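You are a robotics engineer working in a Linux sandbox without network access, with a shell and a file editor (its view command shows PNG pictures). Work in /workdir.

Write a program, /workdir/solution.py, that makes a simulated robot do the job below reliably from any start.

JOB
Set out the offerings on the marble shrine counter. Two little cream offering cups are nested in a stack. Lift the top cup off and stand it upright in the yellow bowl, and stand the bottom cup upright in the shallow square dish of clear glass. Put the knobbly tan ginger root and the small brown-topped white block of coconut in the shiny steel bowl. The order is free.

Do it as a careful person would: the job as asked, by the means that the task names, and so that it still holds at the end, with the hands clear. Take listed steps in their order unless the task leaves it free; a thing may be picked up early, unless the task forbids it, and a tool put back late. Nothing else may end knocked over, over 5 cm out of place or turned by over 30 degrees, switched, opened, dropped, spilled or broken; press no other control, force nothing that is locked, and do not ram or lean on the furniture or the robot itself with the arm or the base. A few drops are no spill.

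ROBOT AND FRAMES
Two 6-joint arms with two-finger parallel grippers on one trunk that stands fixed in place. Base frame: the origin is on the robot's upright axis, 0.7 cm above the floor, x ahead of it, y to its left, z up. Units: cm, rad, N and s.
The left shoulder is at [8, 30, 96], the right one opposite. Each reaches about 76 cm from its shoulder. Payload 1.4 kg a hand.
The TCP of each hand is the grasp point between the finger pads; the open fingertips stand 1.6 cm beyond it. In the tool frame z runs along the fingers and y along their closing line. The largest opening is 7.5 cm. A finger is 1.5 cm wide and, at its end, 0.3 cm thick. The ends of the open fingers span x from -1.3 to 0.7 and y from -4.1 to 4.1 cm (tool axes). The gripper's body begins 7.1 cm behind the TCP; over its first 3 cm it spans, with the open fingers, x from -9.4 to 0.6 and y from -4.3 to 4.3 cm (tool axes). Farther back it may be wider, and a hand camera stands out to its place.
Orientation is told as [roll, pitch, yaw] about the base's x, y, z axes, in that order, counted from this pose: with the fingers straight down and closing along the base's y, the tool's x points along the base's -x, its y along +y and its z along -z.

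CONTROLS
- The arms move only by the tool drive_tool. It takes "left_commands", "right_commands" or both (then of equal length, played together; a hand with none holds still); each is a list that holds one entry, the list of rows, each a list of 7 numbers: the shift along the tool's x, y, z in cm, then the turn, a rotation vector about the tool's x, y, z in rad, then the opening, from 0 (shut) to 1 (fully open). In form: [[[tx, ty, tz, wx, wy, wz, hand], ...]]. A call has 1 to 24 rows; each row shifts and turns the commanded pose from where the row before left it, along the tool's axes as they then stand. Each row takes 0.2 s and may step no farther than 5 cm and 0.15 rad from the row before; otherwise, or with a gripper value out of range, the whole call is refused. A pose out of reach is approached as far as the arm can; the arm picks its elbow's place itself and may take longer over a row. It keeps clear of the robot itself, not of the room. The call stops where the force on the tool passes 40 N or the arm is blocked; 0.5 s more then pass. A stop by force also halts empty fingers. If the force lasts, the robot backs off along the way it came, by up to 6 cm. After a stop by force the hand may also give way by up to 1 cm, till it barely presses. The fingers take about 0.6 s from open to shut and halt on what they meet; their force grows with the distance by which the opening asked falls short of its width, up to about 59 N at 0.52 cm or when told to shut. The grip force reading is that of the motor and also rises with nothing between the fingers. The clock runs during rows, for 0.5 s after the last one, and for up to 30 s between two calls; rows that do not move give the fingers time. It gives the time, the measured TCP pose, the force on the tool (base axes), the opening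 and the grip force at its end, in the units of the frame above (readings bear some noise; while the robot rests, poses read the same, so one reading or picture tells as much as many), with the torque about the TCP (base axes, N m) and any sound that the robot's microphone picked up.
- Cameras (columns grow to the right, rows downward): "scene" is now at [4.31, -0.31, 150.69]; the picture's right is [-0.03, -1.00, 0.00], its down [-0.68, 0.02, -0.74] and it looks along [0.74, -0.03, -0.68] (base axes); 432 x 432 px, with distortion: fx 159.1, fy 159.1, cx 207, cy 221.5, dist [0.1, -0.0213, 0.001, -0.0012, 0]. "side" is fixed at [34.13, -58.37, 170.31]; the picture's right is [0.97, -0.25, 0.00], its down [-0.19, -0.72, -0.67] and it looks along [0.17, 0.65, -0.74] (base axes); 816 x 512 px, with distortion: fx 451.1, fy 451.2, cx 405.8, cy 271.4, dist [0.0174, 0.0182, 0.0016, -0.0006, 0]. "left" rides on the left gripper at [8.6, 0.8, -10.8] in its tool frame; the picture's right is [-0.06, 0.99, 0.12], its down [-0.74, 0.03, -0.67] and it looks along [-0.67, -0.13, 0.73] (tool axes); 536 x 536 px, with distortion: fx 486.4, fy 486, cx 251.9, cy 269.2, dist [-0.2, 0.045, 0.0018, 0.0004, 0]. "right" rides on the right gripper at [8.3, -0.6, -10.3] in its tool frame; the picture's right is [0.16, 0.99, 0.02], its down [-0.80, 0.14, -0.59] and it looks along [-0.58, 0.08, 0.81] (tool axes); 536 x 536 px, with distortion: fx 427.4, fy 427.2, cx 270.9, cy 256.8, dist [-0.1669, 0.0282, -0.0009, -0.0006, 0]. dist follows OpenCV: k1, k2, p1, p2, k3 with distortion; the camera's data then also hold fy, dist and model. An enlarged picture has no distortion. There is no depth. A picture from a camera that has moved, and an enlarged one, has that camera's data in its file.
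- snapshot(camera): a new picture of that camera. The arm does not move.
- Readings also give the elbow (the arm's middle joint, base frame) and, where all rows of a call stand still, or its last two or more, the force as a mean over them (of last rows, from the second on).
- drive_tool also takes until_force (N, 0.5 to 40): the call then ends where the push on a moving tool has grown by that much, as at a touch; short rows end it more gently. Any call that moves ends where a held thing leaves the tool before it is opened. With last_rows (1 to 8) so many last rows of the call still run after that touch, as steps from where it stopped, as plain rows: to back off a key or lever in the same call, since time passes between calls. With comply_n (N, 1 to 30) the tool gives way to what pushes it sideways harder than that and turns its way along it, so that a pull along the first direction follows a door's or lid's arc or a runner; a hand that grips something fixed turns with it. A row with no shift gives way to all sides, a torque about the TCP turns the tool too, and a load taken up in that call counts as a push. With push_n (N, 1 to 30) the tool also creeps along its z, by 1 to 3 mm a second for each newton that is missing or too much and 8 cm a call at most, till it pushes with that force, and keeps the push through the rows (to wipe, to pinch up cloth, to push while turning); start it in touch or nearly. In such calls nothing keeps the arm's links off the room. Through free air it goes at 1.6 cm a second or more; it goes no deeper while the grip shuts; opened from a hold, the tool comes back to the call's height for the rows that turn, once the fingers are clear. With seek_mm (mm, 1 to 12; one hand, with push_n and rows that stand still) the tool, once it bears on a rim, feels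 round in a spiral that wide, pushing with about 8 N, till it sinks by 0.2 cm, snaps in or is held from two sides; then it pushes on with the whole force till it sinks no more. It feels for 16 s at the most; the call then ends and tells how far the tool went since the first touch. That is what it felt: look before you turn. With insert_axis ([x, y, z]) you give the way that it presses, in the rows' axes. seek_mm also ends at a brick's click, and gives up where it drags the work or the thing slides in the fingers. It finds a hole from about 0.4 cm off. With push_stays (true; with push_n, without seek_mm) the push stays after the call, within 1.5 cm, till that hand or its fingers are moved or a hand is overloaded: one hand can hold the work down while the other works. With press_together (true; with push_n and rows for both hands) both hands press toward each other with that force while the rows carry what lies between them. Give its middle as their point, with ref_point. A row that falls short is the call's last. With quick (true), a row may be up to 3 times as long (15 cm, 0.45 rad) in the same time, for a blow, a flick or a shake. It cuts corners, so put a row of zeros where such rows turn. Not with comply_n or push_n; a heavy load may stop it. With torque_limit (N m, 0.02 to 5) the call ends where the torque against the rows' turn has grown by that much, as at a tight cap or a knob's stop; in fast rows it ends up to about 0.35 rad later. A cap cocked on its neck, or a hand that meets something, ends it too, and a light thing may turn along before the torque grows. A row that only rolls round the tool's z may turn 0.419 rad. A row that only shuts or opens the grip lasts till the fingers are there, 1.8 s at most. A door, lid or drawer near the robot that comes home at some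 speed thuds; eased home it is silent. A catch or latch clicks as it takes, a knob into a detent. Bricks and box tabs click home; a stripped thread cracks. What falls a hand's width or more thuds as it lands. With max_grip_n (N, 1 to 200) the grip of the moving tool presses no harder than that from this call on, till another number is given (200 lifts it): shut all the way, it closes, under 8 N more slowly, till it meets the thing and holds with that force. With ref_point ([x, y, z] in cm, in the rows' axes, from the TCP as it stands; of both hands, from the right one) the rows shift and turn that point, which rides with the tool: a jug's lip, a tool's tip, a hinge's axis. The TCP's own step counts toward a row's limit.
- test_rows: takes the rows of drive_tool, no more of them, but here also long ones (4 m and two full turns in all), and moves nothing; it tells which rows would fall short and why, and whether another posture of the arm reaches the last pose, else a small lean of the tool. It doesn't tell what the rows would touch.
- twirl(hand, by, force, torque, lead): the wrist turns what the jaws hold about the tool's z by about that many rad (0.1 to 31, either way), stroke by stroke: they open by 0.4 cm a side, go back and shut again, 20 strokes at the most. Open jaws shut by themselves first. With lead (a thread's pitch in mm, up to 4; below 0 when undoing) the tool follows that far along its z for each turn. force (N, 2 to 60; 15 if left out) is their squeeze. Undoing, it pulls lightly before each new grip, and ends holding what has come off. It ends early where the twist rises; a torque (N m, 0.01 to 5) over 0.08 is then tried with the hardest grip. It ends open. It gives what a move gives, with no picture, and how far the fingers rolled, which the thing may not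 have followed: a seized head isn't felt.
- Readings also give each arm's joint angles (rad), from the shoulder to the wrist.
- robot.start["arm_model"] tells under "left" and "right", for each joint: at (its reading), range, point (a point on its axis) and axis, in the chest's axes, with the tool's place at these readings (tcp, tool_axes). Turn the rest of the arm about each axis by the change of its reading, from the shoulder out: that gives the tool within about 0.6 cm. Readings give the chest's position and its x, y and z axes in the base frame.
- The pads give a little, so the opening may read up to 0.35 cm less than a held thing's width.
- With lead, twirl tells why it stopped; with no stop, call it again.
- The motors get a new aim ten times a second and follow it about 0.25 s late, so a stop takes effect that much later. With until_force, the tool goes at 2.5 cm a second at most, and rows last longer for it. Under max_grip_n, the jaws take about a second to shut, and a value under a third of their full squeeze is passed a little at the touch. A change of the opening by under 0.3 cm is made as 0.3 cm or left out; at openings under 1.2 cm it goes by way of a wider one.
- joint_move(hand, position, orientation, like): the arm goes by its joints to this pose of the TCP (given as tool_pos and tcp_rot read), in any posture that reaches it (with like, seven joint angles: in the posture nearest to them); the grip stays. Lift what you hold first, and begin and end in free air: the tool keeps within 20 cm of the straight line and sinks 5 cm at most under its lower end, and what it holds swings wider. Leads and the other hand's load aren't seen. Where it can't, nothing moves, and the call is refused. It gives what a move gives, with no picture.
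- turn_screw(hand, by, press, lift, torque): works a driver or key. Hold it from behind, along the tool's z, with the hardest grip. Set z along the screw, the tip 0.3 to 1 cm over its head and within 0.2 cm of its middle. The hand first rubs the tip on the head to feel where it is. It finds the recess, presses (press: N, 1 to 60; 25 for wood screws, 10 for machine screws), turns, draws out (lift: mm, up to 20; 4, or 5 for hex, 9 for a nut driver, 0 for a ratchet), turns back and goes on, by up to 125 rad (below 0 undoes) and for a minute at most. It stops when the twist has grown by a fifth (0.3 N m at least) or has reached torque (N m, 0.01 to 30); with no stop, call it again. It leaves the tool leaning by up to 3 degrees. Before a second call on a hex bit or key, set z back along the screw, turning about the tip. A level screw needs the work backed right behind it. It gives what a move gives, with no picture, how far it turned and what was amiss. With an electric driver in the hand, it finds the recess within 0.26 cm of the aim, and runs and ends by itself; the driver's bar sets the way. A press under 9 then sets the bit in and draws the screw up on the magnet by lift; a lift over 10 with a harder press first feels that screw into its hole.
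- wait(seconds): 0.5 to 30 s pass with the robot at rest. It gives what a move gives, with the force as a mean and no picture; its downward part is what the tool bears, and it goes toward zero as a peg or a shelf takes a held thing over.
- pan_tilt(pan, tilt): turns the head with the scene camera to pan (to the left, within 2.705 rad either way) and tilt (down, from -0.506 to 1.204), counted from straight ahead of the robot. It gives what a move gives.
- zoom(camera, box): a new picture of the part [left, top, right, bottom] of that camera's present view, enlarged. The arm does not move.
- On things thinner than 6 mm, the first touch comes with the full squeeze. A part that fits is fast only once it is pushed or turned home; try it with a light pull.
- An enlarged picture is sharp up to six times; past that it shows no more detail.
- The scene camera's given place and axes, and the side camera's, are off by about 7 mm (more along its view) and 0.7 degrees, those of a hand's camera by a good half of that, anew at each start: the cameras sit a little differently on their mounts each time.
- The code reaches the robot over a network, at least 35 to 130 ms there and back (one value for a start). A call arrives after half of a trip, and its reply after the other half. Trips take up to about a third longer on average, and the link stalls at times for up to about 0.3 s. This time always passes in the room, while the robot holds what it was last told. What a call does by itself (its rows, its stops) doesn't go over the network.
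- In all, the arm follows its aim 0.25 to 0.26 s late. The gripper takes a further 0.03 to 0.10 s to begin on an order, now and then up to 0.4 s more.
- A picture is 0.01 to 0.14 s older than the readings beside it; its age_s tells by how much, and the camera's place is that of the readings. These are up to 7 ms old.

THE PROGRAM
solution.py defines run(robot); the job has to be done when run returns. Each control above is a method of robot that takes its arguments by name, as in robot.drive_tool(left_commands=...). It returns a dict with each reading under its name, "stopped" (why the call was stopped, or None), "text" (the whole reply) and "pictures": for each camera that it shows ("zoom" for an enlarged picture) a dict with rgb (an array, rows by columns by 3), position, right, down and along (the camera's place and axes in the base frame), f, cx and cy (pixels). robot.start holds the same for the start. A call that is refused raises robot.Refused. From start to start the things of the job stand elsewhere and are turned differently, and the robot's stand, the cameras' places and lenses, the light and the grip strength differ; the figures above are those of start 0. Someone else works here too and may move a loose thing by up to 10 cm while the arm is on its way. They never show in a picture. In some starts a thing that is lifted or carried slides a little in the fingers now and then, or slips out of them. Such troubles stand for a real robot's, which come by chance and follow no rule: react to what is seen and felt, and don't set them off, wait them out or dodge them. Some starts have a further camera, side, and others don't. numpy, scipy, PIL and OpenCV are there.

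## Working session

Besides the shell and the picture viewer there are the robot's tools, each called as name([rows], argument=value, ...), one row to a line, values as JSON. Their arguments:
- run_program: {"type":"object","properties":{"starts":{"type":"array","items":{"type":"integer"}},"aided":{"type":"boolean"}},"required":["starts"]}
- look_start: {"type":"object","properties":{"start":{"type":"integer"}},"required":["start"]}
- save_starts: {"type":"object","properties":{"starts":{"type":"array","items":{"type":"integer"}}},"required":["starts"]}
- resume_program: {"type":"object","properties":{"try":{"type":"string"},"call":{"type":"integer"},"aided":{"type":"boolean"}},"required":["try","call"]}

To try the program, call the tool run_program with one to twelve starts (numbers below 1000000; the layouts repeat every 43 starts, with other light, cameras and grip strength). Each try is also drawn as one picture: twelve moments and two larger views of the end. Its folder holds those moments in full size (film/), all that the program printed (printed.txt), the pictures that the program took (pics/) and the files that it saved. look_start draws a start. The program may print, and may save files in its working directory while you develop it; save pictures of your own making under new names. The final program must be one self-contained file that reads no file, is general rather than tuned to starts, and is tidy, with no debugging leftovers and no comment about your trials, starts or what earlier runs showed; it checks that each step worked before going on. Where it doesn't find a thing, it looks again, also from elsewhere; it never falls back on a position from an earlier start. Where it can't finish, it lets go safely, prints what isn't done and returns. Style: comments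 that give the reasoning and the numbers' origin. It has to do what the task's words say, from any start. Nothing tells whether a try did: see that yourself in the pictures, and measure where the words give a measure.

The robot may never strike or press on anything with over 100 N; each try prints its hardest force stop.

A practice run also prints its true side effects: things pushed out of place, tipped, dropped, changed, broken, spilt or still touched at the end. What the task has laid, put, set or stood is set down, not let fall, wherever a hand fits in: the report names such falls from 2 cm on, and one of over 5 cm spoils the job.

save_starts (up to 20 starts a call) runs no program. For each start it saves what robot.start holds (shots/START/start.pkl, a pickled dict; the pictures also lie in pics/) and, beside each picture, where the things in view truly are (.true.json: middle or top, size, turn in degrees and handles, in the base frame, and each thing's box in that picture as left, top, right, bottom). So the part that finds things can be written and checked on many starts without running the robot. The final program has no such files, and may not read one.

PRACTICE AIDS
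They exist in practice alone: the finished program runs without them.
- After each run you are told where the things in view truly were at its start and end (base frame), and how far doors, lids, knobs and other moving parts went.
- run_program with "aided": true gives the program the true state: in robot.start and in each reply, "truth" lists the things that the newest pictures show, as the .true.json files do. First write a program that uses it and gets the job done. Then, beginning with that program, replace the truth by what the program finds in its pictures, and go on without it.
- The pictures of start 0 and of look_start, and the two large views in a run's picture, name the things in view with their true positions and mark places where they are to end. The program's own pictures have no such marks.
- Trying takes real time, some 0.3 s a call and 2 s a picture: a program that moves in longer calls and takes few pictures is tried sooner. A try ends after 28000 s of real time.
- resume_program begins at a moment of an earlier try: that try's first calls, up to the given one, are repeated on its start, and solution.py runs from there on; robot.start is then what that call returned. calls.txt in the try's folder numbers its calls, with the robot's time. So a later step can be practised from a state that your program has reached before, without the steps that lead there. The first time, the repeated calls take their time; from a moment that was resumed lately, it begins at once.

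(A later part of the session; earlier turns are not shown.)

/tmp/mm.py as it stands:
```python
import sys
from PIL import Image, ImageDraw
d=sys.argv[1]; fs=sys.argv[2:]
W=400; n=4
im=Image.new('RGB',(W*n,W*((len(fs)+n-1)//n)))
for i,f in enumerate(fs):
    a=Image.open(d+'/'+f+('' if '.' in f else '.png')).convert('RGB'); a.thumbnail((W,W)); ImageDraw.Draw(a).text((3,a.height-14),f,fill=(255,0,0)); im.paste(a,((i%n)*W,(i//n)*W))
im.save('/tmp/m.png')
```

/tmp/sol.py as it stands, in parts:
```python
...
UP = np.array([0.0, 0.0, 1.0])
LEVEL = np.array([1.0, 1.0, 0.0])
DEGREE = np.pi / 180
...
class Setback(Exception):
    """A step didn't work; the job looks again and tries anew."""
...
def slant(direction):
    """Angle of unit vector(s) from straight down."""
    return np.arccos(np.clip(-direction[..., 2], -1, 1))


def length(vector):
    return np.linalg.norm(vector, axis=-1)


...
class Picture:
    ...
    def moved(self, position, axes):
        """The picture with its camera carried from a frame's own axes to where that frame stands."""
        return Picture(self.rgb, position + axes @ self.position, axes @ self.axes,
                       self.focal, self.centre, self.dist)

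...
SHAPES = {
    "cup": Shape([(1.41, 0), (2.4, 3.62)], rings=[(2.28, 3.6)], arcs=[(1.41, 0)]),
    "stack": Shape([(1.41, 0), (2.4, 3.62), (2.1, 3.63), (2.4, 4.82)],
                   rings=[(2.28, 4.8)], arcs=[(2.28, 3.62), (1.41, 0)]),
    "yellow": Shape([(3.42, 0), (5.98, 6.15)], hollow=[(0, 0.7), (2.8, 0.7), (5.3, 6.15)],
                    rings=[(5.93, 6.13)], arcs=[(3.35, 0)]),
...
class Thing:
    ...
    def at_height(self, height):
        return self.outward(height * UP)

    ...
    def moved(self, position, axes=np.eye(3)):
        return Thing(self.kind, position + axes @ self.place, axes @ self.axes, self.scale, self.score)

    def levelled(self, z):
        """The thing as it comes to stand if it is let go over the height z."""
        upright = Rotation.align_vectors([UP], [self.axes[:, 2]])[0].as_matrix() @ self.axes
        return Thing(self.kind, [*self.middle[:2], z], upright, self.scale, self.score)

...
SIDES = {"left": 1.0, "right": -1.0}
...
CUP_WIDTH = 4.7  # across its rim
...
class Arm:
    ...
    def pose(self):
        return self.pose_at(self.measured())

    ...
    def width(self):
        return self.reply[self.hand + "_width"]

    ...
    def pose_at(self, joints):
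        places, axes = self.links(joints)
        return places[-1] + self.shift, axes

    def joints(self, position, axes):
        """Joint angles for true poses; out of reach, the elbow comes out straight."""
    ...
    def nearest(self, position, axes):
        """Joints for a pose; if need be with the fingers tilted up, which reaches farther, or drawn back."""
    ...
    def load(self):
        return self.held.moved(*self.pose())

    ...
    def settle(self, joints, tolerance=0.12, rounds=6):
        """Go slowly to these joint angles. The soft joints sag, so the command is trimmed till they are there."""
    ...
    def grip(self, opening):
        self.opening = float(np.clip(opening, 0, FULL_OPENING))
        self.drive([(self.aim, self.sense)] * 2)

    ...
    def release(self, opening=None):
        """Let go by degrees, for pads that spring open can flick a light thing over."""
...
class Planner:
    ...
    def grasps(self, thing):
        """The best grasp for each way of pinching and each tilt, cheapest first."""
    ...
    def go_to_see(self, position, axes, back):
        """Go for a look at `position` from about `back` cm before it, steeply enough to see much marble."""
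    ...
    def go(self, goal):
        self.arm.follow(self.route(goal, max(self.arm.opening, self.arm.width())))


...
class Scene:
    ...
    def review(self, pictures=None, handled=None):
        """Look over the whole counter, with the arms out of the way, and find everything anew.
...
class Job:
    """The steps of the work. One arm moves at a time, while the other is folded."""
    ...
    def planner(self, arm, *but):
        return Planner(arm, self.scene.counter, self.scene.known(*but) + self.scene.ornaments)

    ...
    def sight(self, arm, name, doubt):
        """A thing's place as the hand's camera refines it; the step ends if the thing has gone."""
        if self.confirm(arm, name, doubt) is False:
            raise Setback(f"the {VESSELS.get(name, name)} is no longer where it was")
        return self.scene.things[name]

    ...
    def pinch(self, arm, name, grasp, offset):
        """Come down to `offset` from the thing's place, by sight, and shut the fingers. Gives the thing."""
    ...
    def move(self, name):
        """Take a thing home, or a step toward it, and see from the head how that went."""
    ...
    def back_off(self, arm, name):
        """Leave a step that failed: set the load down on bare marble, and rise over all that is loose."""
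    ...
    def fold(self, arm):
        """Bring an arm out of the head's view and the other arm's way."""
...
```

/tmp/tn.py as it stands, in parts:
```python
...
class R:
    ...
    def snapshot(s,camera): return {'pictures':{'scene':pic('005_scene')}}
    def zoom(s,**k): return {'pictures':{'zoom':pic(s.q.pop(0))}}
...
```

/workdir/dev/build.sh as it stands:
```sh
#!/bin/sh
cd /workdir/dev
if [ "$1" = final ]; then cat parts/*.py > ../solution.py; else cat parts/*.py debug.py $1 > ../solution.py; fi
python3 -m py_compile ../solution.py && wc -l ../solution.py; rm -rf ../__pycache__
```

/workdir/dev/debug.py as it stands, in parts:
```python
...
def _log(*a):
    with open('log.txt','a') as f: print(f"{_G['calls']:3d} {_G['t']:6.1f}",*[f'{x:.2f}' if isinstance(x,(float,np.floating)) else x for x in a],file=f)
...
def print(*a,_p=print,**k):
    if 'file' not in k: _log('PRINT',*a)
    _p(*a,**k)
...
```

run_program(starts=[312,300,214,257,85,63,66,54], aided=true)

```text
start 312: the program ran to its end; ended at 708 s after 493 calls; force stops 0; side effects: yellow dish was pushed out of place; picture: runs/092_start312/film.png
truly, at the start (base frame, cm): offering cup middle [62.1, 1.3, 98.3], turned 176.0 degrees; yellow dish middle [73.9, -6.5, 98.4], turned -37.0 degrees; offering cup middle [62.1, 1.3, 97.1], turned 176.0 degrees; glass ashtray middle [63.5, -27.3, 96.6], turned -23.0 degrees; fresh ginger root middle [66.7, 35.8, 96.4], turned 118.0 degrees; weighing bowl middle [68.9, 14.9, 98.1], turned 90.0 degrees; dried coconut piece middle [61.2, 43.9, 96.1], turned 61.0 degrees; pagoda ornament middle [75.0, -47.0, 114.1], turned -141.0 degrees; incense bowl middle [70.9, 56.4, 99.9], turned -154.0 degrees; pagoda ornament middle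 [80.7, -23.2, 110.7], turned -174.0 degrees; pagoda ornament middle [82.4, 35.9, 106.9], turned -161.0 degrees
truly, at the end (base frame, cm): offering cup middle [57.2, -39.9, 97.1], turned -16.0 degrees; yellow dish middle [80.7, -6.4, 98.4], turned -38.0 degrees; offering cup middle [62.3, 1.5, 97.1], turned 173.0 degrees; glass ashtray middle [63.5, -27.3, 96.6], turned -23.0 degrees; fresh ginger root middle [66.7, 35.8, 96.4], turned 118.0 degrees; weighing bowl middle [68.9, 14.9, 98.1], turned 90.0 degrees; dried coconut piece middle [61.2, 43.9, 96.1], turned 61.0 degrees
Moving the top cup: the load slipped out of the right hand.
Not done: the top cup isn't seen in the yellow bowl.
Not done: the bottom cup isn't seen in the glass dish.
Not done: the ginger isn't seen in the steel bowl.
Not done: the coconut isn't seen in the steel bowl.

start 300: the program ran to its end; ended at 139 s after 102 calls; force stops 0; side effects: none; picture: runs/092_start300/film.png
truly, at the start (base frame, cm): offering cup middle [57.0, 7.0, 98.0], turned -176.0 degrees; yellow dish middle [75.4, 1.0, 98.1], turned -87.0 degrees; offering cup middle [57.0, 7.0, 96.9], turned -176.0 degrees; glass ashtray middle [58.1, -22.0, 96.3], turned -134.0 degrees; fresh ginger root middle [61.1, 41.8, 96.2], turned 95.0 degrees; weighing bowl middle [59.7, 25.9, 97.8], turned 121.0 degrees; dried coconut piece middle [52.3, 40.4, 95.9], turned -170.0 degrees; pagoda ornament middle [72.9, -14.8, 110.1], turned -129.0 degrees; pagoda ornament middle [78.0, -45.3, 113.9], turned 174.0 degrees; pagoda ornament middle [71.5, 41.9, 107.2], turned 173.0 degrees; incense bowl middle [57.2, 64.6, 99.6], turned -178.0 degrees
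truly, at the end (base frame, cm): offering cup middle [71.8, 1.6, 97.3], turned 172.0 degrees; yellow dish middle [73.2, 1.5, 98.1], turned -97.0 degrees; offering cup middle [57.1, 7.0, 96.9], turned -176.0 degrees; glass ashtray middle [58.1, -22.0, 96.3], turned -134.0 degrees; fresh ginger root middle [61.1, 41.8, 96.2], turned 95.0 degrees; weighing bowl middle [59.7, 25.9, 97.8], turned 121.0 degrees; dried coconut piece middle [52.3, 40.4, 95.9], turned -170.0 degrees

start 214: the program ran to its end; ended at 136 s after 104 calls; force stops 0; side effects: offering cup was let fall 2 cm into its place; picture: runs/092_start214/film.png
truly, at the start (base frame, cm): offering cup middle [57.0, 7.0, 98.0], turned -176.0 degrees; yellow dish middle [75.4, 1.0, 98.1], turned -87.0 degrees; offering cup middle [57.0, 7.0, 96.9], turned -176.0 degrees; glass ashtray middle [58.1, -22.0, 96.3], turned -134.0 degrees; fresh ginger root middle [61.1, 41.8, 96.2], turned 95.0 degrees; weighing bowl middle [59.7, 25.9, 97.8], turned 121.0 degrees; dried coconut piece middle [52.3, 40.4, 95.9], turned -170.0 degrees; pagoda ornament middle [72.9, -14.8, 110.1], turned -129.0 degrees; pagoda ornament middle [78.0, -45.3, 113.9], turned 174.0 degrees; pagoda ornament middle [71.5, 41.9, 107.2], turned 173.0 degrees
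truly, at the end (base frame, cm): offering cup middle [71.8, 2.1, 97.3], turned 175.0 degrees; yellow dish middle [72.0, 1.2, 98.1], turned -93.0 degrees; offering cup middle [56.8, 7.2, 96.9], turned -175.0 degrees; glass ashtray middle [58.1, -22.0, 96.3], turned -134.0 degrees; fresh ginger root middle [61.1, 41.8, 96.2], turned 95.0 degrees; weighing bowl middle [59.7, 25.9, 97.8], turned 121.0 degrees; dried coconut piece middle [52.3, 40.4, 95.9], turned -170.0 degrees

start 257: the program ran to its end; ended at 156 s after 112 calls; force stops 0; side effects: offering cup was let fall 3 cm into its place; picture: runs/092_start257/film.png
truly, at the start (base frame, cm): offering cup middle [57.0, 7.0, 98.0], turned -176.0 degrees; yellow dish middle [75.4, 1.0, 98.1], turned -87.0 degrees; offering cup middle [57.0, 7.0, 96.9], turned -176.0 degrees; glass ashtray middle [58.1, -22.0, 96.3], turned -134.0 degrees; fresh ginger root middle [61.1, 41.8, 96.2], turned 95.0 degrees; weighing bowl middle [59.7, 25.9, 97.8], turned 121.0 degrees; dried coconut piece middle [52.3, 40.4, 95.9], turned -170.0 degrees; pagoda ornament middle [72.9, -14.8, 110.1], turned -129.0 degrees; pagoda ornament middle [78.0, -45.3, 113.9], turned 174.0 degrees; pagoda ornament middle [71.5, 41.9, 107.2], turned 173.0 degrees; incense bowl middle [57.2, 64.6, 99.6], turned -178.0 degrees
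truly, at the end (base frame, cm): offering cup middle [72.8, 1.6, 97.3], turned 173.0 degrees; yellow dish middle [72.3, 1.3, 98.1], turned -90.0 degrees; offering cup middle [57.1, 7.0, 96.9], turned -175.0 degrees; glass ashtray middle [58.1, -22.0, 96.3], turned -134.0 degrees; fresh ginger root middle [61.1, 41.8, 96.2], turned 95.0 degrees; weighing bowl middle [59.7, 25.9, 97.8], turned 121.0 degrees; dried coconut piece middle [52.3, 40.4, 95.9], turned -170.0 degrees

start 85: the program ran to its end; ended at 170 s after 123 calls; force stops 0; side effects: offering cup tipped; picture: runs/092_start85/film.png
truly, at the start (base frame, cm): offering cup middle [57.0, 7.0, 98.0], turned -176.0 degrees; yellow dish middle [75.4, 1.0, 98.1], turned -87.0 degrees; offering cup middle [57.0, 7.0, 96.9], turned -176.0 degrees; glass ashtray middle [58.1, -22.0, 96.3], turned -134.0 degrees; fresh ginger root middle [61.1, 41.8, 96.2], turned 95.0 degrees; weighing bowl middle [59.7, 25.9, 97.8], turned 121.0 degrees; dried coconut piece middle [52.3, 40.4, 95.9], turned -170.0 degrees; pagoda ornament middle [72.9, -14.8, 110.1], turned -129.0 degrees; pagoda ornament middle [78.0, -45.3, 113.9], turned 174.0 degrees; pagoda ornament middle [71.5, 41.9, 107.2], turned 173.0 degrees
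truly, at the end (base frame, cm): offering cup middle [72.5, 0.8, 97.6], turned -180.0 degrees; yellow dish middle [71.9, 1.5, 98.1], turned -80.0 degrees; offering cup middle [56.8, 7.1, 96.9], turned -175.0 degrees; glass ashtray middle [58.1, -22.0, 96.3], turned -134.0 degrees; fresh ginger root middle [61.1, 41.8, 96.2], turned 95.0 degrees; weighing bowl middle [59.7, 25.9, 97.8], turned 121.0 degrees; dried coconut piece middle [52.3, 40.4, 95.9], turned -170.0 degrees
Moving the top cup: there is no way to take the top cup.
Moving the top cup: there is no way to take the top cup.
Moving the top cup: there is no way to take the top cup.
Not done: the top cup isn't seen in the yellow bowl.
Not done: the bottom cup isn't seen in the glass dish.
Not done: the ginger isn't seen in the steel bowl.
Not done: the coconut isn't seen in the steel bowl.

start 63: the program ran to its end; ended at 137 s after 102 calls; force stops 0; side effects: none; picture: runs/092_start63/film.png
truly, at the start (base frame, cm): offering cup middle [60.1, 2.0, 98.9], turned -174.0 degrees; yellow dish middle [73.0, -3.4, 99.0], turned 106.0 degrees; offering cup middle [60.1, 2.0, 97.7], turned -174.0 degrees; glass ashtray middle [60.2, -28.7, 97.2], turned 72.0 degrees; fresh ginger root middle [62.4, 37.5, 97.0], turned 153.0 degrees; weighing bowl middle [56.9, 16.4, 98.7], turned -112.0 degrees; dried coconut piece middle [53.7, 38.6, 96.7], turned 8.0 degrees; incense bowl middle [58.0, 59.2, 100.4], turned 148.0 degrees; pagoda ornament middle [79.3, -15.5, 110.9], turned -179.0 degrees
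truly, at the end (base frame, cm): offering cup middle [70.2, -5.7, 98.1], turned 177.0 degrees; yellow dish middle [69.8, -5.2, 99.0], turned 95.0 degrees; offering cup middle [59.9, 1.9, 97.7], turned -174.0 degrees; glass ashtray middle [60.2, -28.7, 97.2], turned 72.0 degrees; fresh ginger root middle [62.4, 37.5, 97.0], turned 153.0 degrees; weighing bowl middle [56.9, 16.4, 98.7], turned -112.0 degrees; dried coconut piece middle [53.7, 38.6, 96.7], turned 8.0 degrees

start 66: the program ran to its end; ended at 881 s after 498 calls; force stops 0; side effects: yellow dish was pushed out of place; picture: runs/092_start66/film.png
truly, at the start (base frame, cm): offering cup middle [60.3, -0.5, 98.7], turned -177.0 degrees; yellow dish middle [73.5, -3.8, 98.8], turned 17.0 degrees; offering cup middle [60.3, -0.5, 97.5], turned -177.0 degrees; glass ashtray middle [64.1, -26.9, 97.0], turned 60.0 degrees; fresh ginger root middle [61.5, 37.1, 96.8], turned -91.0 degrees; weighing bowl middle [71.3, 12.4, 98.5], turned -103.0 degrees; dried coconut piece middle [63.6, 24.8, 96.5], turned -162.0 degrees; incense bowl middle [62.3, 55.8, 100.3], turned -162.0 degrees; pagoda ornament middle [77.5, 40.8, 107.2], turned 145.0 degrees; pagoda ornament middle [79.4, -19.2, 111.7], turned 176.0 degrees
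truly, at the end (base frame, cm): offering cup middle [59.9, -39.9, 97.5], turned 174.0 degrees; yellow dish middle [77.5, -2.1, 98.8], turned -15.0 degrees; offering cup middle [60.1, -0.6, 97.5], turned -178.0 degrees; glass ashtray middle [64.1, -26.9, 97.0], turned 60.0 degrees; fresh ginger root middle [61.5, 37.1, 96.8], turned -91.0 degrees; weighing bowl middle [71.3, 12.4, 98.5], turned -103.0 degrees; dried coconut piece middle [63.6, 24.8, 96.5], turned -162.0 degrees
Moving the yellow bowl: the yellow bowl is no longer where it was.
Not done: the top cup isn't seen in the yellow bowl.
Not done: the bottom cup isn't seen in the glass dish.
Not done: the ginger isn't seen in the steel bowl.
Not done: the coconut isn't seen in the steel bowl.

start 54: the program ran to its end; ended at 158 s after 111 calls; force stops 0; side effects: none; picture: runs/092_start54/film.png
truly, at the start (base frame, cm): offering cup middle [62.1, 1.3, 98.3], turned 176.0 degrees; yellow dish middle [73.9, -6.5, 98.4], turned -37.0 degrees; offering cup middle [62.1, 1.3, 97.1], turned 176.0 degrees; glass ashtray middle [63.5, -27.3, 96.6], turned -23.0 degrees; fresh ginger root middle [66.7, 35.8, 96.4], turned 118.0 degrees; weighing bowl middle [68.9, 14.9, 98.1], turned 90.0 degrees; dried coconut piece middle [61.2, 43.9, 96.1], turned 61.0 degrees; pagoda ornament middle [75.0, -47.0, 114.1], turned -141.0 degrees; incense bowl middle [70.9, 56.4, 99.9], turned -154.0 degrees; pagoda ornament middle [80.7, -23.2, 110.7], turned -174.0 degrees; pagoda ornament middle [82.4, 35.9, 106.9], turned -161.0 degrees
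truly, at the end (base frame, cm): offering cup middle [71.1, -7.2, 97.5], turned 167.0 degrees; yellow dish middle [70.6, -7.3, 98.4], turned -38.0 degrees; offering cup middle [62.1, 1.3, 97.1], turned 176.0 degrees; glass ashtray middle [63.5, -27.3, 96.6], turned -23.0 degrees; fresh ginger root middle [66.7, 35.8, 96.4], turned 118.0 degrees; weighing bowl middle [68.9, 14.9, 98.1], turned 90.0 degrees; dried coconut piece middle [61.2, 43.9, 96.1], turned 61.0 degrees
```

```bash
cd /workdir/runs; for d in 092_start312 092_start66; do echo "== $d"; grep -E "HAUL|TRUTH|landing|STOCK|STOP|PRINT|confirm yellow" $d/log.txt | cut -c1-170 | head -24; done; echo; grep -E "HAUL|TRUTH|landing|STOCK|STOP|PRINT|confirm yellow|look|settle" 092_start85/log.txt | cut -c1-170 | tail -20;  grep STOCK 092_*/log.txt
```

```text
== 092_start312
 11   43.5   confirm yellow 0.78 [ 0.11 -0.08 -0.04]
 13   46.0   confirm yellow 0.75 [-0.02  0.   -0.08]
 14   46.0 HAUL right yellow step [-3.11 -1.32 -0.04] rolls [-29, -23, -23] ([73.9, -6.5, 98.4], -37, 0) reach 71.66
 17   53.4 TRUTH moved yellow [73.9, -6.5, 98.4] [73.8, -6.5, 98.8]
 20   56.3 TRUTH moved yellow [73.8, -6.5, 98.8] [70.6, -7.7, 98.5]
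 91  133.7   landing 5.90 yaw 20 tilt 61 fall 0.60 total 0.67 0.0s
 92  136.4 STOPPED stopped in row 7 (right hand): the held thing left the tool; the commanded pose is now the measured one
 92  136.4 STOCK right [-0.1   0.29 -0.44] []
 92  136.4 PRINT Moving the top cup: the load slipped out of the right hand.
 93  137.7 TRUTH moved yellow [70.7, -7.6, 98.4] [78.6, -6.6, 98.4]
 94  142.5 TRUTH moved yellow [78.6, -6.6, 98.4] [80.7, -6.4, 98.4]
111  170.5   landing 8.02 yaw -11 tilt 20 fall 0.00 total 0.32 0.0s
114  178.8   landing 8.02 yaw -11 tilt 20 fall 0.00 total 0.32 0.0s
146  224.6   landing 0.76 yaw -27 tilt 40 fall 0.00 total -0.02 0.0s
148  226.8   landing 0.72 yaw -27 tilt 40 fall 0.00 total -0.02 0.0s
185  278.3   landing 0.30 yaw -10 tilt 40 fall 0.00 total -0.03 0.0s
187  280.5   landing 0.26 yaw -10 tilt 40 fall 0.00 total -0.03 0.0s
221  328.3   landing 0.61 yaw -27 tilt 40 fall 0.00 total -0.02 0.0s
223  330.5   landing 0.61 yaw -27 tilt 40 fall 0.00 total -0.02 0.0s
256  376.4   landing 0.28 yaw -10 tilt 40 fall 0.00 total -0.03 0.0s
258  378.7   landing 0.26 yaw -10 tilt 40 fall 0.00 total -0.03 0.0s
290  425.0   landing 0.88 yaw -27 tilt 40 fall 0.00 total -0.01 0.0s
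292  427.7   landing 1.03 yaw -27 tilt 40 fall 0.00 total -0.01 0.0s
326  478.7   landing 0.43 yaw -10 tilt 40 fall 0.00 total -0.01 0.0s
== 092_start66
 11   38.4   confirm yellow 0.85 [ 0.06 -0.12 -0.08]
 12   40.7 TRUTH moved yellow [73.5, -3.8, 98.8] [77.9, 0.4, 98.8]
 13   40.7   confirm yellow 0.02 [-0.34  0.63  0.06]
 13   40.7 PRINT Moving the yellow bowl: the yellow bowl is no longer where it was.
 24   57.4   confirm yellow 0.81 [ 0.16  0.07 -0.11]
 26   59.8   confirm yellow 0.68 [-0.03 -0.04 -0.11]
 27   59.8 HAUL right yellow step [-2.46 -2.41 -0.12] rolls [-47, -41, -35] ([78.1, 0.5, 98.8], 16, 0) reach 76.70
 31   69.1 TRUTH moved yellow [78.1, 0.5, 98.8] [78.2, -1.5, 100.0]
 34   72.6 TRUTH moved yellow [78.2, -1.5, 100.0] [76.1, -3.5, 99.5]
 66  103.6   confirm yellow 0.77 [ 0.25  0.01 -0.09]
 68  106.0   confirm yellow 0.66 [0.09 0.26 0.15]
 69  106.0 HAUL right yellow step [-0.03  2.16  0.06] rolls [-41, -41, -47] ([76.3, -3.6, 98.8], -18, 0) reach 75.90
 72  114.0 TRUTH moved yellow [76.3, -3.6, 98.8] [76.8, -3.9, 100.1]
 75  117.0 TRUTH moved yellow [76.8, -3.9, 100.1] [76.9, -2.2, 100.6]
 78  118.3 TRUTH moved yellow [76.9, -2.2, 100.6] [76.9, -2.1, 99.9]
130  173.5   landing 35.82 yaw -27 tilt 52 fall 0.00 total 0.00 0.0s
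132  175.6   landing 35.82 yaw -27 tilt 52 fall 0.00 total 0.00 0.0s
164  224.1   landing 36.50 yaw -33 tilt 57 fall 0.00 total 0.01 0.0s
166  226.9   landing 36.48 yaw -18 tilt 57 fall 0.00 total 0.01 0.0s
202  279.3   landing 0.90 yaw -3 tilt 40 fall 0.00 total 0.01 0.0s
204  283.5   landing 0.90 yaw -3 tilt 40 fall 0.00 total 0.01 0.0s
256  411.5   landing 0.99 yaw 21 tilt 40 fall 0.00 total -0.01 0.0s
258  415.0   landing 0.96 yaw 21 tilt 40 fall 0.00 total -0.01 0.0s
290  465.1   landing 1.31 yaw -10 tilt 40 fall 0.00 total -0.01 0.0s

 57   81.6   look l NOREG [-1.71 -0.66 -0.83] [-3.    1.7  -0.28]
 63   87.3   settle [-0.14 -0.06 -0.15] trim [ -6 -15  -4 -12   8   0] F [2.2, -0.9, -2.1]
 70   94.7   settle [ 0.03 -0.02  0.07] trim [  0   5  -6 -12  -2   2] F [-2.4, 0.4, 0.2]
 73   98.9   settle [ 0.17 -0.09 -0.01] trim [  0   5  -6 -12  -2   2] F [0.5, -1.0, -1.3]
 77  103.8   look l reg [-1.44 -0.15 -0.72] [-2.72  0.75  0.03] held [ 1.59 -0.05  1.51] lean 1 0.69
 77  103.8   landing 20.72 yaw -38 tilt 74 fall 3.20 total 3.33 0.1s
 79  106.1   look l reg [-0.84 -0.21 -0.97] [-2.51  1.85 -0.37] held [ 1.68 -0.07  1.56] lean 13 0.69
 79  106.1   confirm yellow 0.76 [ 0.06  0.01 -0.08]
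 81  109.0   look l NOREG [-0.84 -0.21 -0.89] [-2.51  1.85 -0.37] held [ 1.89 -0.1   1.55] lean 9 0.59
 81  109.0   confirm yellow 0.71 [-0.29 -0.21  0.54]
 81  109.0   landing 15.35 yaw -39 tilt 71 fall 2.20 total 2.26 0.0s
 84  112.1   settle [ 0.   -0.06 -0.41] trim [  1  21 -25   8   0   1] F [2.7, 0.0, 1.2]
 86  113.9   settle [-0.03 -0.13 -0.19] trim [  1  13 -23   2   0   1] F [-9.8, 3.8, -3.4]
 99  126.5 PRINT Moving the top cup: there is no way to take the top cup.
107  133.3 PRINT Moving the top cup: there is no way to take the top cup.
115  151.7 PRINT Moving the top cup: there is no way to take the top cup.
123  169.3 PRINT Not done: the top cup isn't seen in the yellow bowl.
123  169.3 PRINT Not done: the bottom cup isn't seen in the glass dish.
123  169.3 PRINT Not done: the ginger isn't seen in the steel bowl.
123  169.3 PRINT Not done: the coconut isn't seen in the steel bowl.
092_start312/log.txt: 92  136.4 STOCK right [-0.1   0.29 -0.44] []
```

```bash
cd /workdir/runs/092_start312; awk '$1>=44 && $1<=112' log.txt | grep -v "part " | cut -c1-230; ls *.jpg | head -30 | tr '\n' ' '; ls film
```

```text
 48   75.4 survey |yel 71.0,-6.9 1.66 |ste 69.3,15.5 1.43 |gla 64.2,-26.5 1.32 |gin 67.4,36.7 1.56 |coc 61.7,44.7 1.28 |top 62.6,1.9 1.51 1.7s
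 48   75.4   truth |cup0 62.1,1.3 y176 t0 |yell 70.7,-7.6 y-38 t0 |cup1 62.1,1.3 y176 t0 |glas 63.5,-27.3 y-23 t0 |ging 66.7,35.8 y118 t0 |stee 68.9,14.9 y90 t0 |coco 61.2,43.9 y61 t0
 48   75.4 transfer left stack reach 61 18.56 grasp 0.24 yaw -26 tilt 68 4.70 0.1s
 48   75.4 transfer right stack reach 63 5.95 grasp 0.10 yaw 29 tilt 58 4.70 0.3s
 50   82.5   look r reg [ 0.75  0.49 -1.77] [ 1.62 -0.16  0.91]
 50   82.5   confirm top cup 0.64 [-0.04  0.02 -0.03]
 51   82.5   glance |yel 71.0,-6.9 1.66 |ste 69.3,15.5 1.43 |gla 64.2,-26.5 1.32 |gin 67.4,36.7 1.56 |coc 61.7,44.7 1.28 |top 62.6,2.0 0.64 0.4s
 51   82.5 transfer right stack reach 63 5.78 grasp 0.10 yaw 29 tilt 58 4.70 0.2s
 53   85.3   look r reg [ 0.87  0.54 -1.74] [ 1.75 -0.1   0.8 ]
 53   85.3   confirm top cup 0.67 [ 0.09  0.07 -0.06]
 55   88.0   settle [ 0.01 -0.05  0.01] trim [  1 -11   4 -11  -1   2] F [-2.5, -1.2, -1.1]
 56   88.0   look r reg [ 0.98  0.47 -1.85] [ 1.73 -0.12  0.98]
 56   88.0   confirm top cup 0.67 [ 0.15  0.06 -0.06]
 57   90.3   grip 0.00 -> 4.50 27.60
 58   90.3   DEPTH 1.03 lift 0.10 score 0.62 True
 63   94.6   settle [-0.07  0.09  0.37] trim [  2   1 -20  -6   0   0] F [-11.8, -7.8, -4.9]
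 66   98.6   settle [0.1  0.01 0.08] trim [  2   2  -9 -11  -2  -1] F [4.1, 2.3, 1.0]
 68  101.7   settle [0.1  0.01 0.06] trim [  2   2  -9 -11  -2  -1] F [1.8, 1.5, 1.8]
 70  104.9   settle [0.1  0.01 0.06] trim [  2   2  -9 -11  -2  -1] F [1.9, 1.0, 1.4]
 72  108.2   settle [0.1  0.01 0.06] trim [  2   2  -9 -11  -2  -1] F [2.0, 1.3, 1.7]
 74  111.5   settle [0.1  0.01 0.06] trim [  2   2  -9 -11  -2  -1] F [2.5, 1.3, 2.1]
 76  114.7   settle [0.1  0.01 0.06] trim [  2   2  -9 -11  -2  -1] F [2.9, 2.2, 1.8]
 78  118.0   settle [0.1  0.01 0.06] trim [  2   2  -9 -11  -2  -1] F [1.9, 0.7, 1.6]
 83  123.8   settle [-0.04  0.05  0.07] trim [  3   7 -10   3   0  -3] F [2.3, 1.3, 2.7]
 87  128.9   settle [ 0.05  0.15 -0.09] trim [  3   8 -23   5   0  -3] F [9.5, 4.6, 4.4]
 91  133.7   look r reg [ 1.21  0.53 -1.58] [2.32 0.18 0.64] held [1.43 0.05 1.66] lean 0 0.66
 91  133.7   landing 5.90 yaw 20 tilt 61 fall 0.60 total 0.67 0.0s
 92  136.4 STOPPED stopped in row 7 (right hand): the held thing left the tool; the commanded pose is now the measured one
 92  136.4 STOCK right [-0.1   0.29 -0.44] []
 92  136.4 PRINT Moving the top cup: the load slipped out of the right hand.
 93  137.7 TRUTH moved yellow [70.7, -7.6, 98.4] [78.6, -6.6, 98.4]
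 94  142.5 TRUTH moved yellow [78.6, -6.6, 98.4] [80.7, -6.4, 98.4]
100  142.5 survey |yel 81.0,-5.6 1.64 |ste 69.3,15.5 1.42 |gla 64.2,-26.5 1.31 |gin 67.4,36.7 1.56 |coc 61.7,44.7 1.28 |top 61.4,-3.9 1.41 L75/168 |bot 62.8,2.2 1.26 12.2s
100  142.5   truth |cup0 59.3,-4.2 y-102 t76 |yell 80.7,-6.4 y-38 t0 |cup1 62.3,1.5 y173 t0 |glas 63.5,-27.3 y-23 t0 |ging 66.7,35.8 y118 t0 |stee 68.9,14.9 y90 t0 |coco 61.2,43.9 y61 t0
100  142.5 transfer left cup reach 63 13.74 grasp 1.53 yaw -13 tilt 70 4.70 0.2s
100  142.5 transfer right cup reach 59 12.23 grasp 1.73 yaw -12 tilt 70 4.70 0.2s
102  160.8   look r reg [ 0.7   0.63 -1.71] [ 1.35 -0.11  0.46]
102  160.8   confirm top cup 0.73 [-0.01 -0.06 -0.02]
103  160.8   glance |yel 81.0,-5.6 1.64 |ste 69.3,15.5 1.42 |gla 64.2,-26.5 1.31 |gin 67.4,36.7 1.56 |coc 61.7,44.7 1.28 |top 61.4,-4.0 0.73 L75/167 |bot 62.8,2.2 1.26 0.4s
103  160.8 transfer right cup reach 59 12.23 grasp 1.73 yaw -12 tilt 70 4.70 0.2s
105  164.6   look r NOREG [ 0.7   0.63 -1.69] [ 1.35 -0.11  0.46]
105  164.6   confirm top cup 0.69 [-0.36  0.01  0.04]
107  166.9   settle [-0.07 -0.01  0.01] trim [  3   3   7 -12  -4   0] F [0.5, 0.5, 1.9]
108  166.9   look r NOREG [ 0.7   0.63 -1.73] [ 1.35 -0.11  0.46]
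108  166.9   confirm top cup -1.00 [-0.36  0.01  0.04]
109  168.8   grip 0.00 -> 4.61 28.80
111  170.5   look r NOREG [ 0.7   0.63 -1.73] [ 1.35 -0.11  0.46] held [-0.4   0.11  2.78] lean 74 0.60
111  170.5   landing 8.02 yaw -11 tilt 20 fall 0.00 total 0.32 0.0s
h011.jpg h013.jpg h050.jpg h053.jpg h056.jpg h058.jpg h091.jpg h102.jpg h105.jpg h108.jpg h111.jpg h114.jpg h137.jpg h140.jpg h143.jpg h146.jpg h148.jpg h173.jpg h176.jpg h182.jpg h185.jpg h187.jpg h209.jpg h212.jpg h218.jpg h221.jpg h223.jpg h247.jpg h250.jpg h253.jpg 00_0s.png
01_44s.png
02_59s.png
03_75s.png
04_102s.png
05_128s.png
06_190s.png
07_266s.png
08_334s.png
09_437s.png
10_582s.png
11_708s.png
```

```bash
cd /workdir/runs; grep -l "TRUTH moved" 0[4-9]*/log.txt | while read f; do python3 - "$f" <<'EOF'
import sys,re,numpy as np
f=sys.argv[1]; L=open(f).read().splitlines()
haul=any('HAUL' in l for l in L)
for l in L:
    m=re.match(r'\s*(\d+)\s+([\d.]+) TRUTH moved (\w+) (\[.*?\]) (\[.*?\])',l)
    if m:
        a,b=np.array(eval(m[4])),np.array(eval(m[5]))
        if np.linalg.norm(a-b)>4.4 and abs(a[2]-b[2])<.15 and not (haul and f<'092'):
            r=lambda p:min(np.hypot(p[0]-6,p[1]-s) for s in (30,-30))
            print(f[:-8],m[1],m[3],(b-a)[:2].round(1),'reach %.0f->%.0f'%(r(a),r(b)))
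EOF
done; python3 /tmp/mm.py 083_start312/pics 054_zoom 284_right 292_zoom 314_zoom
```

```text
041_start87 2 yellow [ 4.8 -3.3] reach 41->44
051_start102 74 yellow [-4.3 -8. ] reach 54->49
051_start97 73 steel [3.  5.8] reach 65->67
055_start27 2 glass [6.1 3.7] reach 32->39
057_start27 2 glass [5.2 1.9] reach 32->37
068_start188 12 yellow [4.3 2.2] reach 58->63
079_start257 13 yellow [-7.8 -6.1] reach 75->66
092_start312 93 yellow [7.9 1. ] reach 68->76
092_start66 12 yellow [4.4 4.2] reach 72->78
```

View /tmp/m.png

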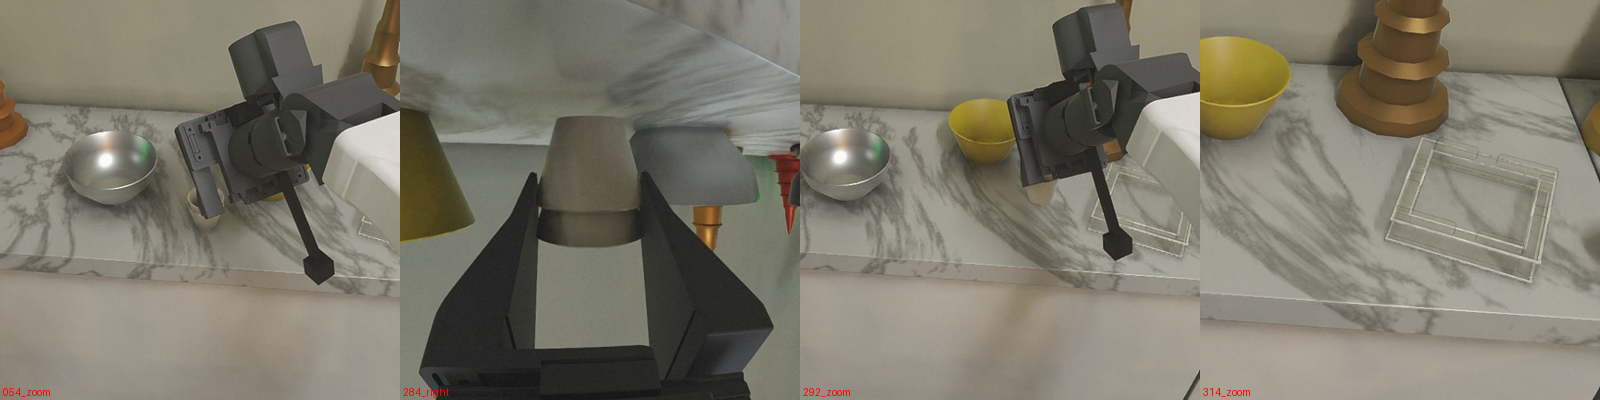

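```bash
cd /workdir; cat > solution.py <<'EOF'
def run(robot):
    print(robot.start["right_tool_pos"], robot.start["time_s"])
    for _ in range(3):
        r = robot.snapshot(camera="right")
        print([(t["name"][:6], t["centre"]) for t in r["truth"] if t["name"][:3] in ("yel", "off")])
        robot.wait(seconds=0.7)
EOF
```

```text
(no output)
```

resume_program(try="092_start312", call=92, aided=true)

```text
start 312: the program ran to its end; ended at 140 s after 6 calls; force stops 0; side effects: offering cup tipped; yellow dish was pushed out of place; offering cup was dropped, not set down; picture: runs/093_start312/film.png
truly, at the start (base frame, cm): offering cup middle [62.1, 1.3, 98.3], turned 176.0 degrees; yellow dish middle [73.9, -6.5, 98.4], turned -37.0 degrees; offering cup middle [62.1, 1.3, 97.1], turned 176.0 degrees; glass ashtray middle [63.5, -27.3, 96.6], turned -23.0 degrees; fresh ginger root middle [66.7, 35.8, 96.4], turned 118.0 degrees; weighing bowl middle [68.9, 14.9, 98.1], turned 90.0 degrees; dried coconut piece middle [61.2, 43.9, 96.1], turned 61.0 degrees; pagoda ornament middle [75.0, -47.0, 114.1], turned -141.0 degrees; incense bowl middle [70.9, 56.4, 99.9], turned -154.0 degrees; pagoda ornament middle [80.7, -23.2, 110.7], turned -174.0 degrees; pagoda ornament middle [82.4, 35.9, 106.9], turned -161.0 degrees
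truly, at the end (base frame, cm): offering cup middle [59.3, -4.2, 97.1], turned -102.0 degrees; yellow dish middle [80.7, -6.4, 98.4], turned -38.0 degrees; offering cup middle [62.3, 1.5, 97.1], turned 173.0 degrees; glass ashtray middle [63.5, -27.3, 96.6], turned -23.0 degrees; fresh ginger root middle [66.7, 35.8, 96.4], turned 118.0 degrees; weighing bowl middle [68.9, 14.9, 98.1], turned 90.0 degrees; dried coconut piece middle [61.2, 43.9, 96.1], turned 61.0 degrees; pagoda ornament middle [80.7, -23.2, 110.7], turned -174.0 degrees; pagoda ornament middle [75.0, -47.0, 114.1], turned -141.0 degrees
[60.13, -10.73, 108.93] 136.4
[('offeri', [59.3, -4.4, 97.1]), ('yellow', [70.7, -7.6, 98.4]), ('offeri', [62.3, 1.5, 97.1])]
[('offeri', [59.3, -4.2, 97.1]), ('yellow', [78.6, -6.6, 98.4]), ('offeri', [62.3, 1.5, 97.1])]
[('offeri', [59.3, -4.2, 97.1]), ('yellow', [80.7, -6.4, 98.4]), ('offeri', [62.3, 1.5, 97.1])]
```

```bash
cd /workdir; cat > solution.py <<'EOF'
def run(robot):
    print(robot.start["left_tool_pos"], robot.start["left_tcp_rot"], robot.start["left_width"])
    robot.snapshot(camera="left")
    r = robot.zoom(camera="scene", box=[205, 160, 265, 220])
    print([(t["name"][:6], t["centre"], t.get("tilt")) for t in r["truth"] if t["name"][:3] in ("yel", "off")])
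EOF
sed -n 82,92p runs/092_start85/calls.txt
```

```text
82 110.5 s drive_tool
83 111.3 s drive_tool
84 112.1 s drive_tool
85 113.1 s drive_tool
86 113.9 s drive_tool
87 114.9 s drive_tool
88 116.4 s drive_tool
89 117.4 s drive_tool
90 118.4 s drive_tool
91 119.8 s drive_tool
92 125.3 s drive_tool
```

resume_program(try="092_start85", call=86, aided=true)

```text
start 85: the program ran to its end; ended at 114 s after 2 calls; force stops 0; side effects: offering cup is still touched; picture: runs/094_start85/film.png
truly, at the start (base frame, cm): offering cup middle [57.0, 7.0, 98.0], turned -176.0 degrees; yellow dish middle [75.4, 1.0, 98.1], turned -87.0 degrees; offering cup middle [57.0, 7.0, 96.9], turned -176.0 degrees; glass ashtray middle [58.1, -22.0, 96.3], turned -134.0 degrees; fresh ginger root middle [61.1, 41.8, 96.2], turned 95.0 degrees; weighing bowl middle [59.7, 25.9, 97.8], turned 121.0 degrees; dried coconut piece middle [52.3, 40.4, 95.9], turned -170.0 degrees; pagoda ornament middle [72.9, -14.8, 110.1], turned -129.0 degrees; pagoda ornament middle [78.0, -45.3, 113.9], turned 174.0 degrees; pagoda ornament middle [71.5, 41.9, 107.2], turned 173.0 degrees
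truly, at the end (base frame, cm): offering cup middle [71.0, 2.2, 99.9], turned 171.0 degrees; yellow dish middle [71.8, 1.6, 98.1], turned -81.0 degrees; offering cup middle [56.8, 7.1, 96.9], turned -175.0 degrees; glass ashtray middle [58.1, -22.0, 96.3], turned -134.0 degrees; fresh ginger root middle [61.1, 41.8, 96.2], turned 95.0 degrees; weighing bowl middle [59.7, 25.9, 97.8], turned 121.0 degrees; dried coconut piece middle [52.3, 40.4, 95.9], turned -170.0 degrees; pagoda ornament middle [72.9, -14.8, 110.1], turned -129.0 degrees; pagoda ornament middle [71.5, 41.9, 107.2], turned 173.0 degrees
[70.16, 2.17, 101.6] [-0.05, -1.22, -0.66] 4.58
[('offeri', [71.0, 2.2, 99.9], 3), ('yellow', [71.8, 1.6, 98.1], 0), ('offeri', [56.8, 7.1, 96.9], 0)]
```

resume_program(try="092_start85", call=88, aided=true)

```text
start 85: the program ran to its end; ended at 117 s after 2 calls; force stops 0; side effects: offering cup tipped; picture: runs/095_start85/film.png
truly, at the start (base frame, cm): offering cup middle [57.0, 7.0, 98.0], turned -176.0 degrees; yellow dish middle [75.4, 1.0, 98.1], turned -87.0 degrees; offering cup middle [57.0, 7.0, 96.9], turned -176.0 degrees; glass ashtray middle [58.1, -22.0, 96.3], turned -134.0 degrees; fresh ginger root middle [61.1, 41.8, 96.2], turned 95.0 degrees; weighing bowl middle [59.7, 25.9, 97.8], turned 121.0 degrees; dried coconut piece middle [52.3, 40.4, 95.9], turned -170.0 degrees; pagoda ornament middle [72.9, -14.8, 110.1], turned -129.0 degrees; pagoda ornament middle [78.0, -45.3, 113.9], turned 174.0 degrees; pagoda ornament middle [71.5, 41.9, 107.2], turned 173.0 degrees
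truly, at the end (base frame, cm): offering cup middle [72.5, 0.8, 97.6], turned -180.0 degrees; yellow dish middle [71.9, 1.5, 98.1], turned -80.0 degrees; offering cup middle [56.8, 7.1, 96.9], turned -175.0 degrees; glass ashtray middle [58.1, -22.0, 96.3], turned -134.0 degrees; fresh ginger root middle [61.1, 41.8, 96.2], turned 95.0 degrees; weighing bowl middle [59.7, 25.9, 97.8], turned 121.0 degrees; dried coconut piece middle [52.3, 40.4, 95.9], turned -170.0 degrees; pagoda ornament middle [72.9, -14.8, 110.1], turned -129.0 degrees; pagoda ornament middle [71.5, 41.9, 107.2], turned 173.0 degrees
[70.36, 2.13, 102.46] [-0.024, -1.241, -0.683] 4.7
[('offeri', [72.5, 0.8, 97.6], 52), ('yellow', [71.9, 1.5, 98.1], 0), ('offeri', [56.8, 7.1, 96.9], 0)]
```

```bash
cd /tmp; python3 - <<'EOF'
import sol, pickle, glob, numpy as np, re
from sol import *
np.set_printoptions(precision=2,suppress=True,linewidth=200)
print(SHAPES['yellow'].top, SHAPES['yellow'].wall, SHAPES['cup'].wall)
class A(Arm):
    def __init__(s,h): s.base=np.array([6.0,30*SIDES[h],96.]); s.shift=np.zeros(3)
for f in sorted(glob.glob('/workdir/runs/0[789]*/joints.pkl')):
    try: J=pickle.load(open(f,'rb'))
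    except Exception: continue
    i=1
    while i<len(J)-4:
        h,n,aim,sense,trim,meas=J[i]; a=A(h)
        k=0
        while i+k<len(J) and J[i+k][1]==2 and np.allclose(J[i+k][2],J[i-1][2]): k+=1
        p,R=a.pose_at(aim)
        if 3<=k<=4 and length((p-a.base)*LEVEL)>66 and slant(R[:,2])>1.05 and f[14:17] in ('078','080','081','092'):
            print(f[14:-11],h[0],'r %.0f'%length((p-a.base)*LEVEL),'dz',np.array([a.pose_at(J[j][5])[0][2]-p[2] for j in range(i-1,i+k)]),'trim',(trim*1e3).round().astype(int)[1:4],sense[1:4])
        i+=max(k,1)
EOF
```

```text
[[0.   0.7 ]
 [2.8  0.7 ]
 [5.3  6.15]
 [5.98 6.15]] [[3.42 0.  ]
 [5.98 6.15]] [[1.41 0.  ]
 [2.4  3.62]]
078_start128 l r 71 dz [-0.14 -0.33 -0.28 -0.28 -0.25] trim [-6  7 -8] [ 1.  1. -1.]
078_start171 r r 71 dz [-0.77 -0.72 -0.67 -0.67 -0.67] trim [-1  1 -9] [-1.  1. -1.]
078_start214 l r 72 dz [-0.14 -0.15  0.32  0.5   1.27] trim [-3 -2 -5] [-1.  1.  1.]
078_start257 l r 71 dz [0.04 0.04 0.05 0.03 0.05] trim [ -4   8 -12] [ 1.  1. -1.]
078_start42 l r 70 dz [-0.04  0.07  1.15  1.08  1.09] trim [-25  23 -24] [ 1. -1. -1.]
078_start63 r r 68 dz [-0.2  -0.03  0.65  0.52  0.52] trim [-18  12 -23] [-1.  1. -1.]
078_start66 r r 69 dz [-0.32 -0.25  0.03  0.03  0.04] trim [-10  -1  -1] [-1.  1. -1.]
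078_start85 l r 71 dz [-0.59 -0.32  0.48  0.05  0.37] trim [  2 -33  14] [ 1. -1.  1.]
081_start128 l r 71 dz [-0.17 -0.19  0.1   0.15  0.12] trim [  9 -34  14] [ 1. -1.  1.]
081_start171 r r 72 dz [-0.14 -0.12 -0.12  0.33  0.23] trim [  5 -12  -6] [ 1. -1.  1.]
081_start214 r r 73 dz [-0.52 -0.51 -0.41 -0.3  -0.3 ] trim [ -5   6 -22] [-1.  1. -1.]
081_start257 l r 72 dz [0.56 0.54 0.54 0.54 0.54] trim [ 29 -40  17] [ 1. -1.  1.]
081_start42 l r 72 dz [0.16 0.16 0.21 0.34 0.26] trim [ -7  10 -14] [ 1.  1. -1.]
081_start63 r r 71 dz [-0.59 -0.58 -0.37 -0.33 -0.29] trim [ -4   1 -16] [-1.  1. -1.]
081_start66 r r 71 dz [0.17 0.08 0.11 0.12 0.12] trim [  6 -13  -3] [ 1.  1. -1.]
081_start85 l r 71 dz [-0.01 -0.87 -0.11 -0.7  -0.29] trim [ 3 -7  0] [ 1. -1.  1.]
092_start214 l r 71 dz [-0.14 -0.14  0.59  0.42  0.35] trim [-7 -8  0] [-1. -1.  1.]
092_start257 l r 72 dz [0.38 0.4  0.36 0.36 0.36] trim [7 3 2] [1. 1. 1.]
092_start300 r r 72 dz [0.07 0.07 0.06 0.06 0.06] trim [ 3 -1 -8] [ 1.  1. -1.]
092_start54 r r 68 dz [-0.53 -0.72  0.07 -0.05  0.21] trim [ 15 -36  17] [ 1.  1. -1.]
092_start63 r r 68 dz [-0.1   0.37  0.14  0.86  0.82] trim [  3 -19   6] [ 1. -1.  1.]
092_start85 l r 71 dz [-0.19  0.09  0.65  0.18  0.06] trim [ 13 -23   2] [-1.  1. -1.]
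```

```bash
cd /workdir/dev; cat > x17.py <<'EOF'
_grips=grips
def _run(robot):
    global grips
    job=Job(robot);job.move('top cup');sc=job.scene;name='bottom cup';fresh=True
    def true():
        r=robot.snapshot(camera='scene')
        c=[t for t in r['truth'] if t['name']=='offering cup']
        r=robot.snapshot(camera=arm.hand)
        c+=[t for t in r['truth'] if t['name']=='offering cup']
        return min(c,key=lambda t:length((np.array(t['centre'])-sc.things[name].middle)*LEVEL))
    k=np.random.randint(3);spoilt=0
    for _ in range(21):
        th=sc.things[name]
        if name in sc.missing or spoilt>4: return
        if not th.upright:
            spoilt+=1;job.move(name);fresh=True;continue
        try:
            if fresh: arm=min(job.arms,key=lambda a:length(th.place-a.base));home=th.place
            grips=lambda t:[(t.at_height(3.6),0.95,None,CUP_WIDTH,0.)]
            gs=job.planner(arm,name).grasps(th);grips=_grips
            g=min(gs,key=lambda g:abs(slant(g.axes[:,2])-68*DEGREE))
            off=g.position-th.place
            if fresh:
                job.planner(arm).go_to_see(g.position+7*UP,g.axes,7);job.sight(arm,name,.35)
            arm.opening=g.opening;fresh=False
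            job.planner(arm).go(arm.nearest(g.position+3.2*UP,g.axes))
            th=job.pinch(arm,name,g,off)
            p,R=arm.pose();p=p+(home-th.place)*LEVEL
            arm.settle(arm.nearest(p+4.7*UP,R),.2,2);arm.settle(arm.nearest(p+3.6*UP,R),.2,2)
            a=true();k+=1;w=arm.width();z0=arm.pose()[0];est=arm.load().levelled(sc.counter.z)
            if k%3==0: arm.release()
            else:
                arm.held=None
                if k%3==2: arm.grip(w-.2)
                arm.grip(w+1.0)
            b=true();d=np.subtract(b['centre'],a['centre'])
            _log('DROP','ABC'[k%3],f"{-d[2]:.1f} {length(d*LEVEL):.1f} {a.get('tilt',0)} {b.get('tilt',0)}",d[:2],arm.pose()[0]-z0)
            sc.things[name]=est.moved(d*LEVEL)
            if b.get('tilt',0)>20: raise Setback('tipped')
        except Setback as e:
            grips=_grips;_log('setback',e);job.back_off(arm,name);job.fold(arm);sc.review(handled=name);fresh=True
EOF
sh build.sh x17.py
```

```text
2046 ../solution.py
```

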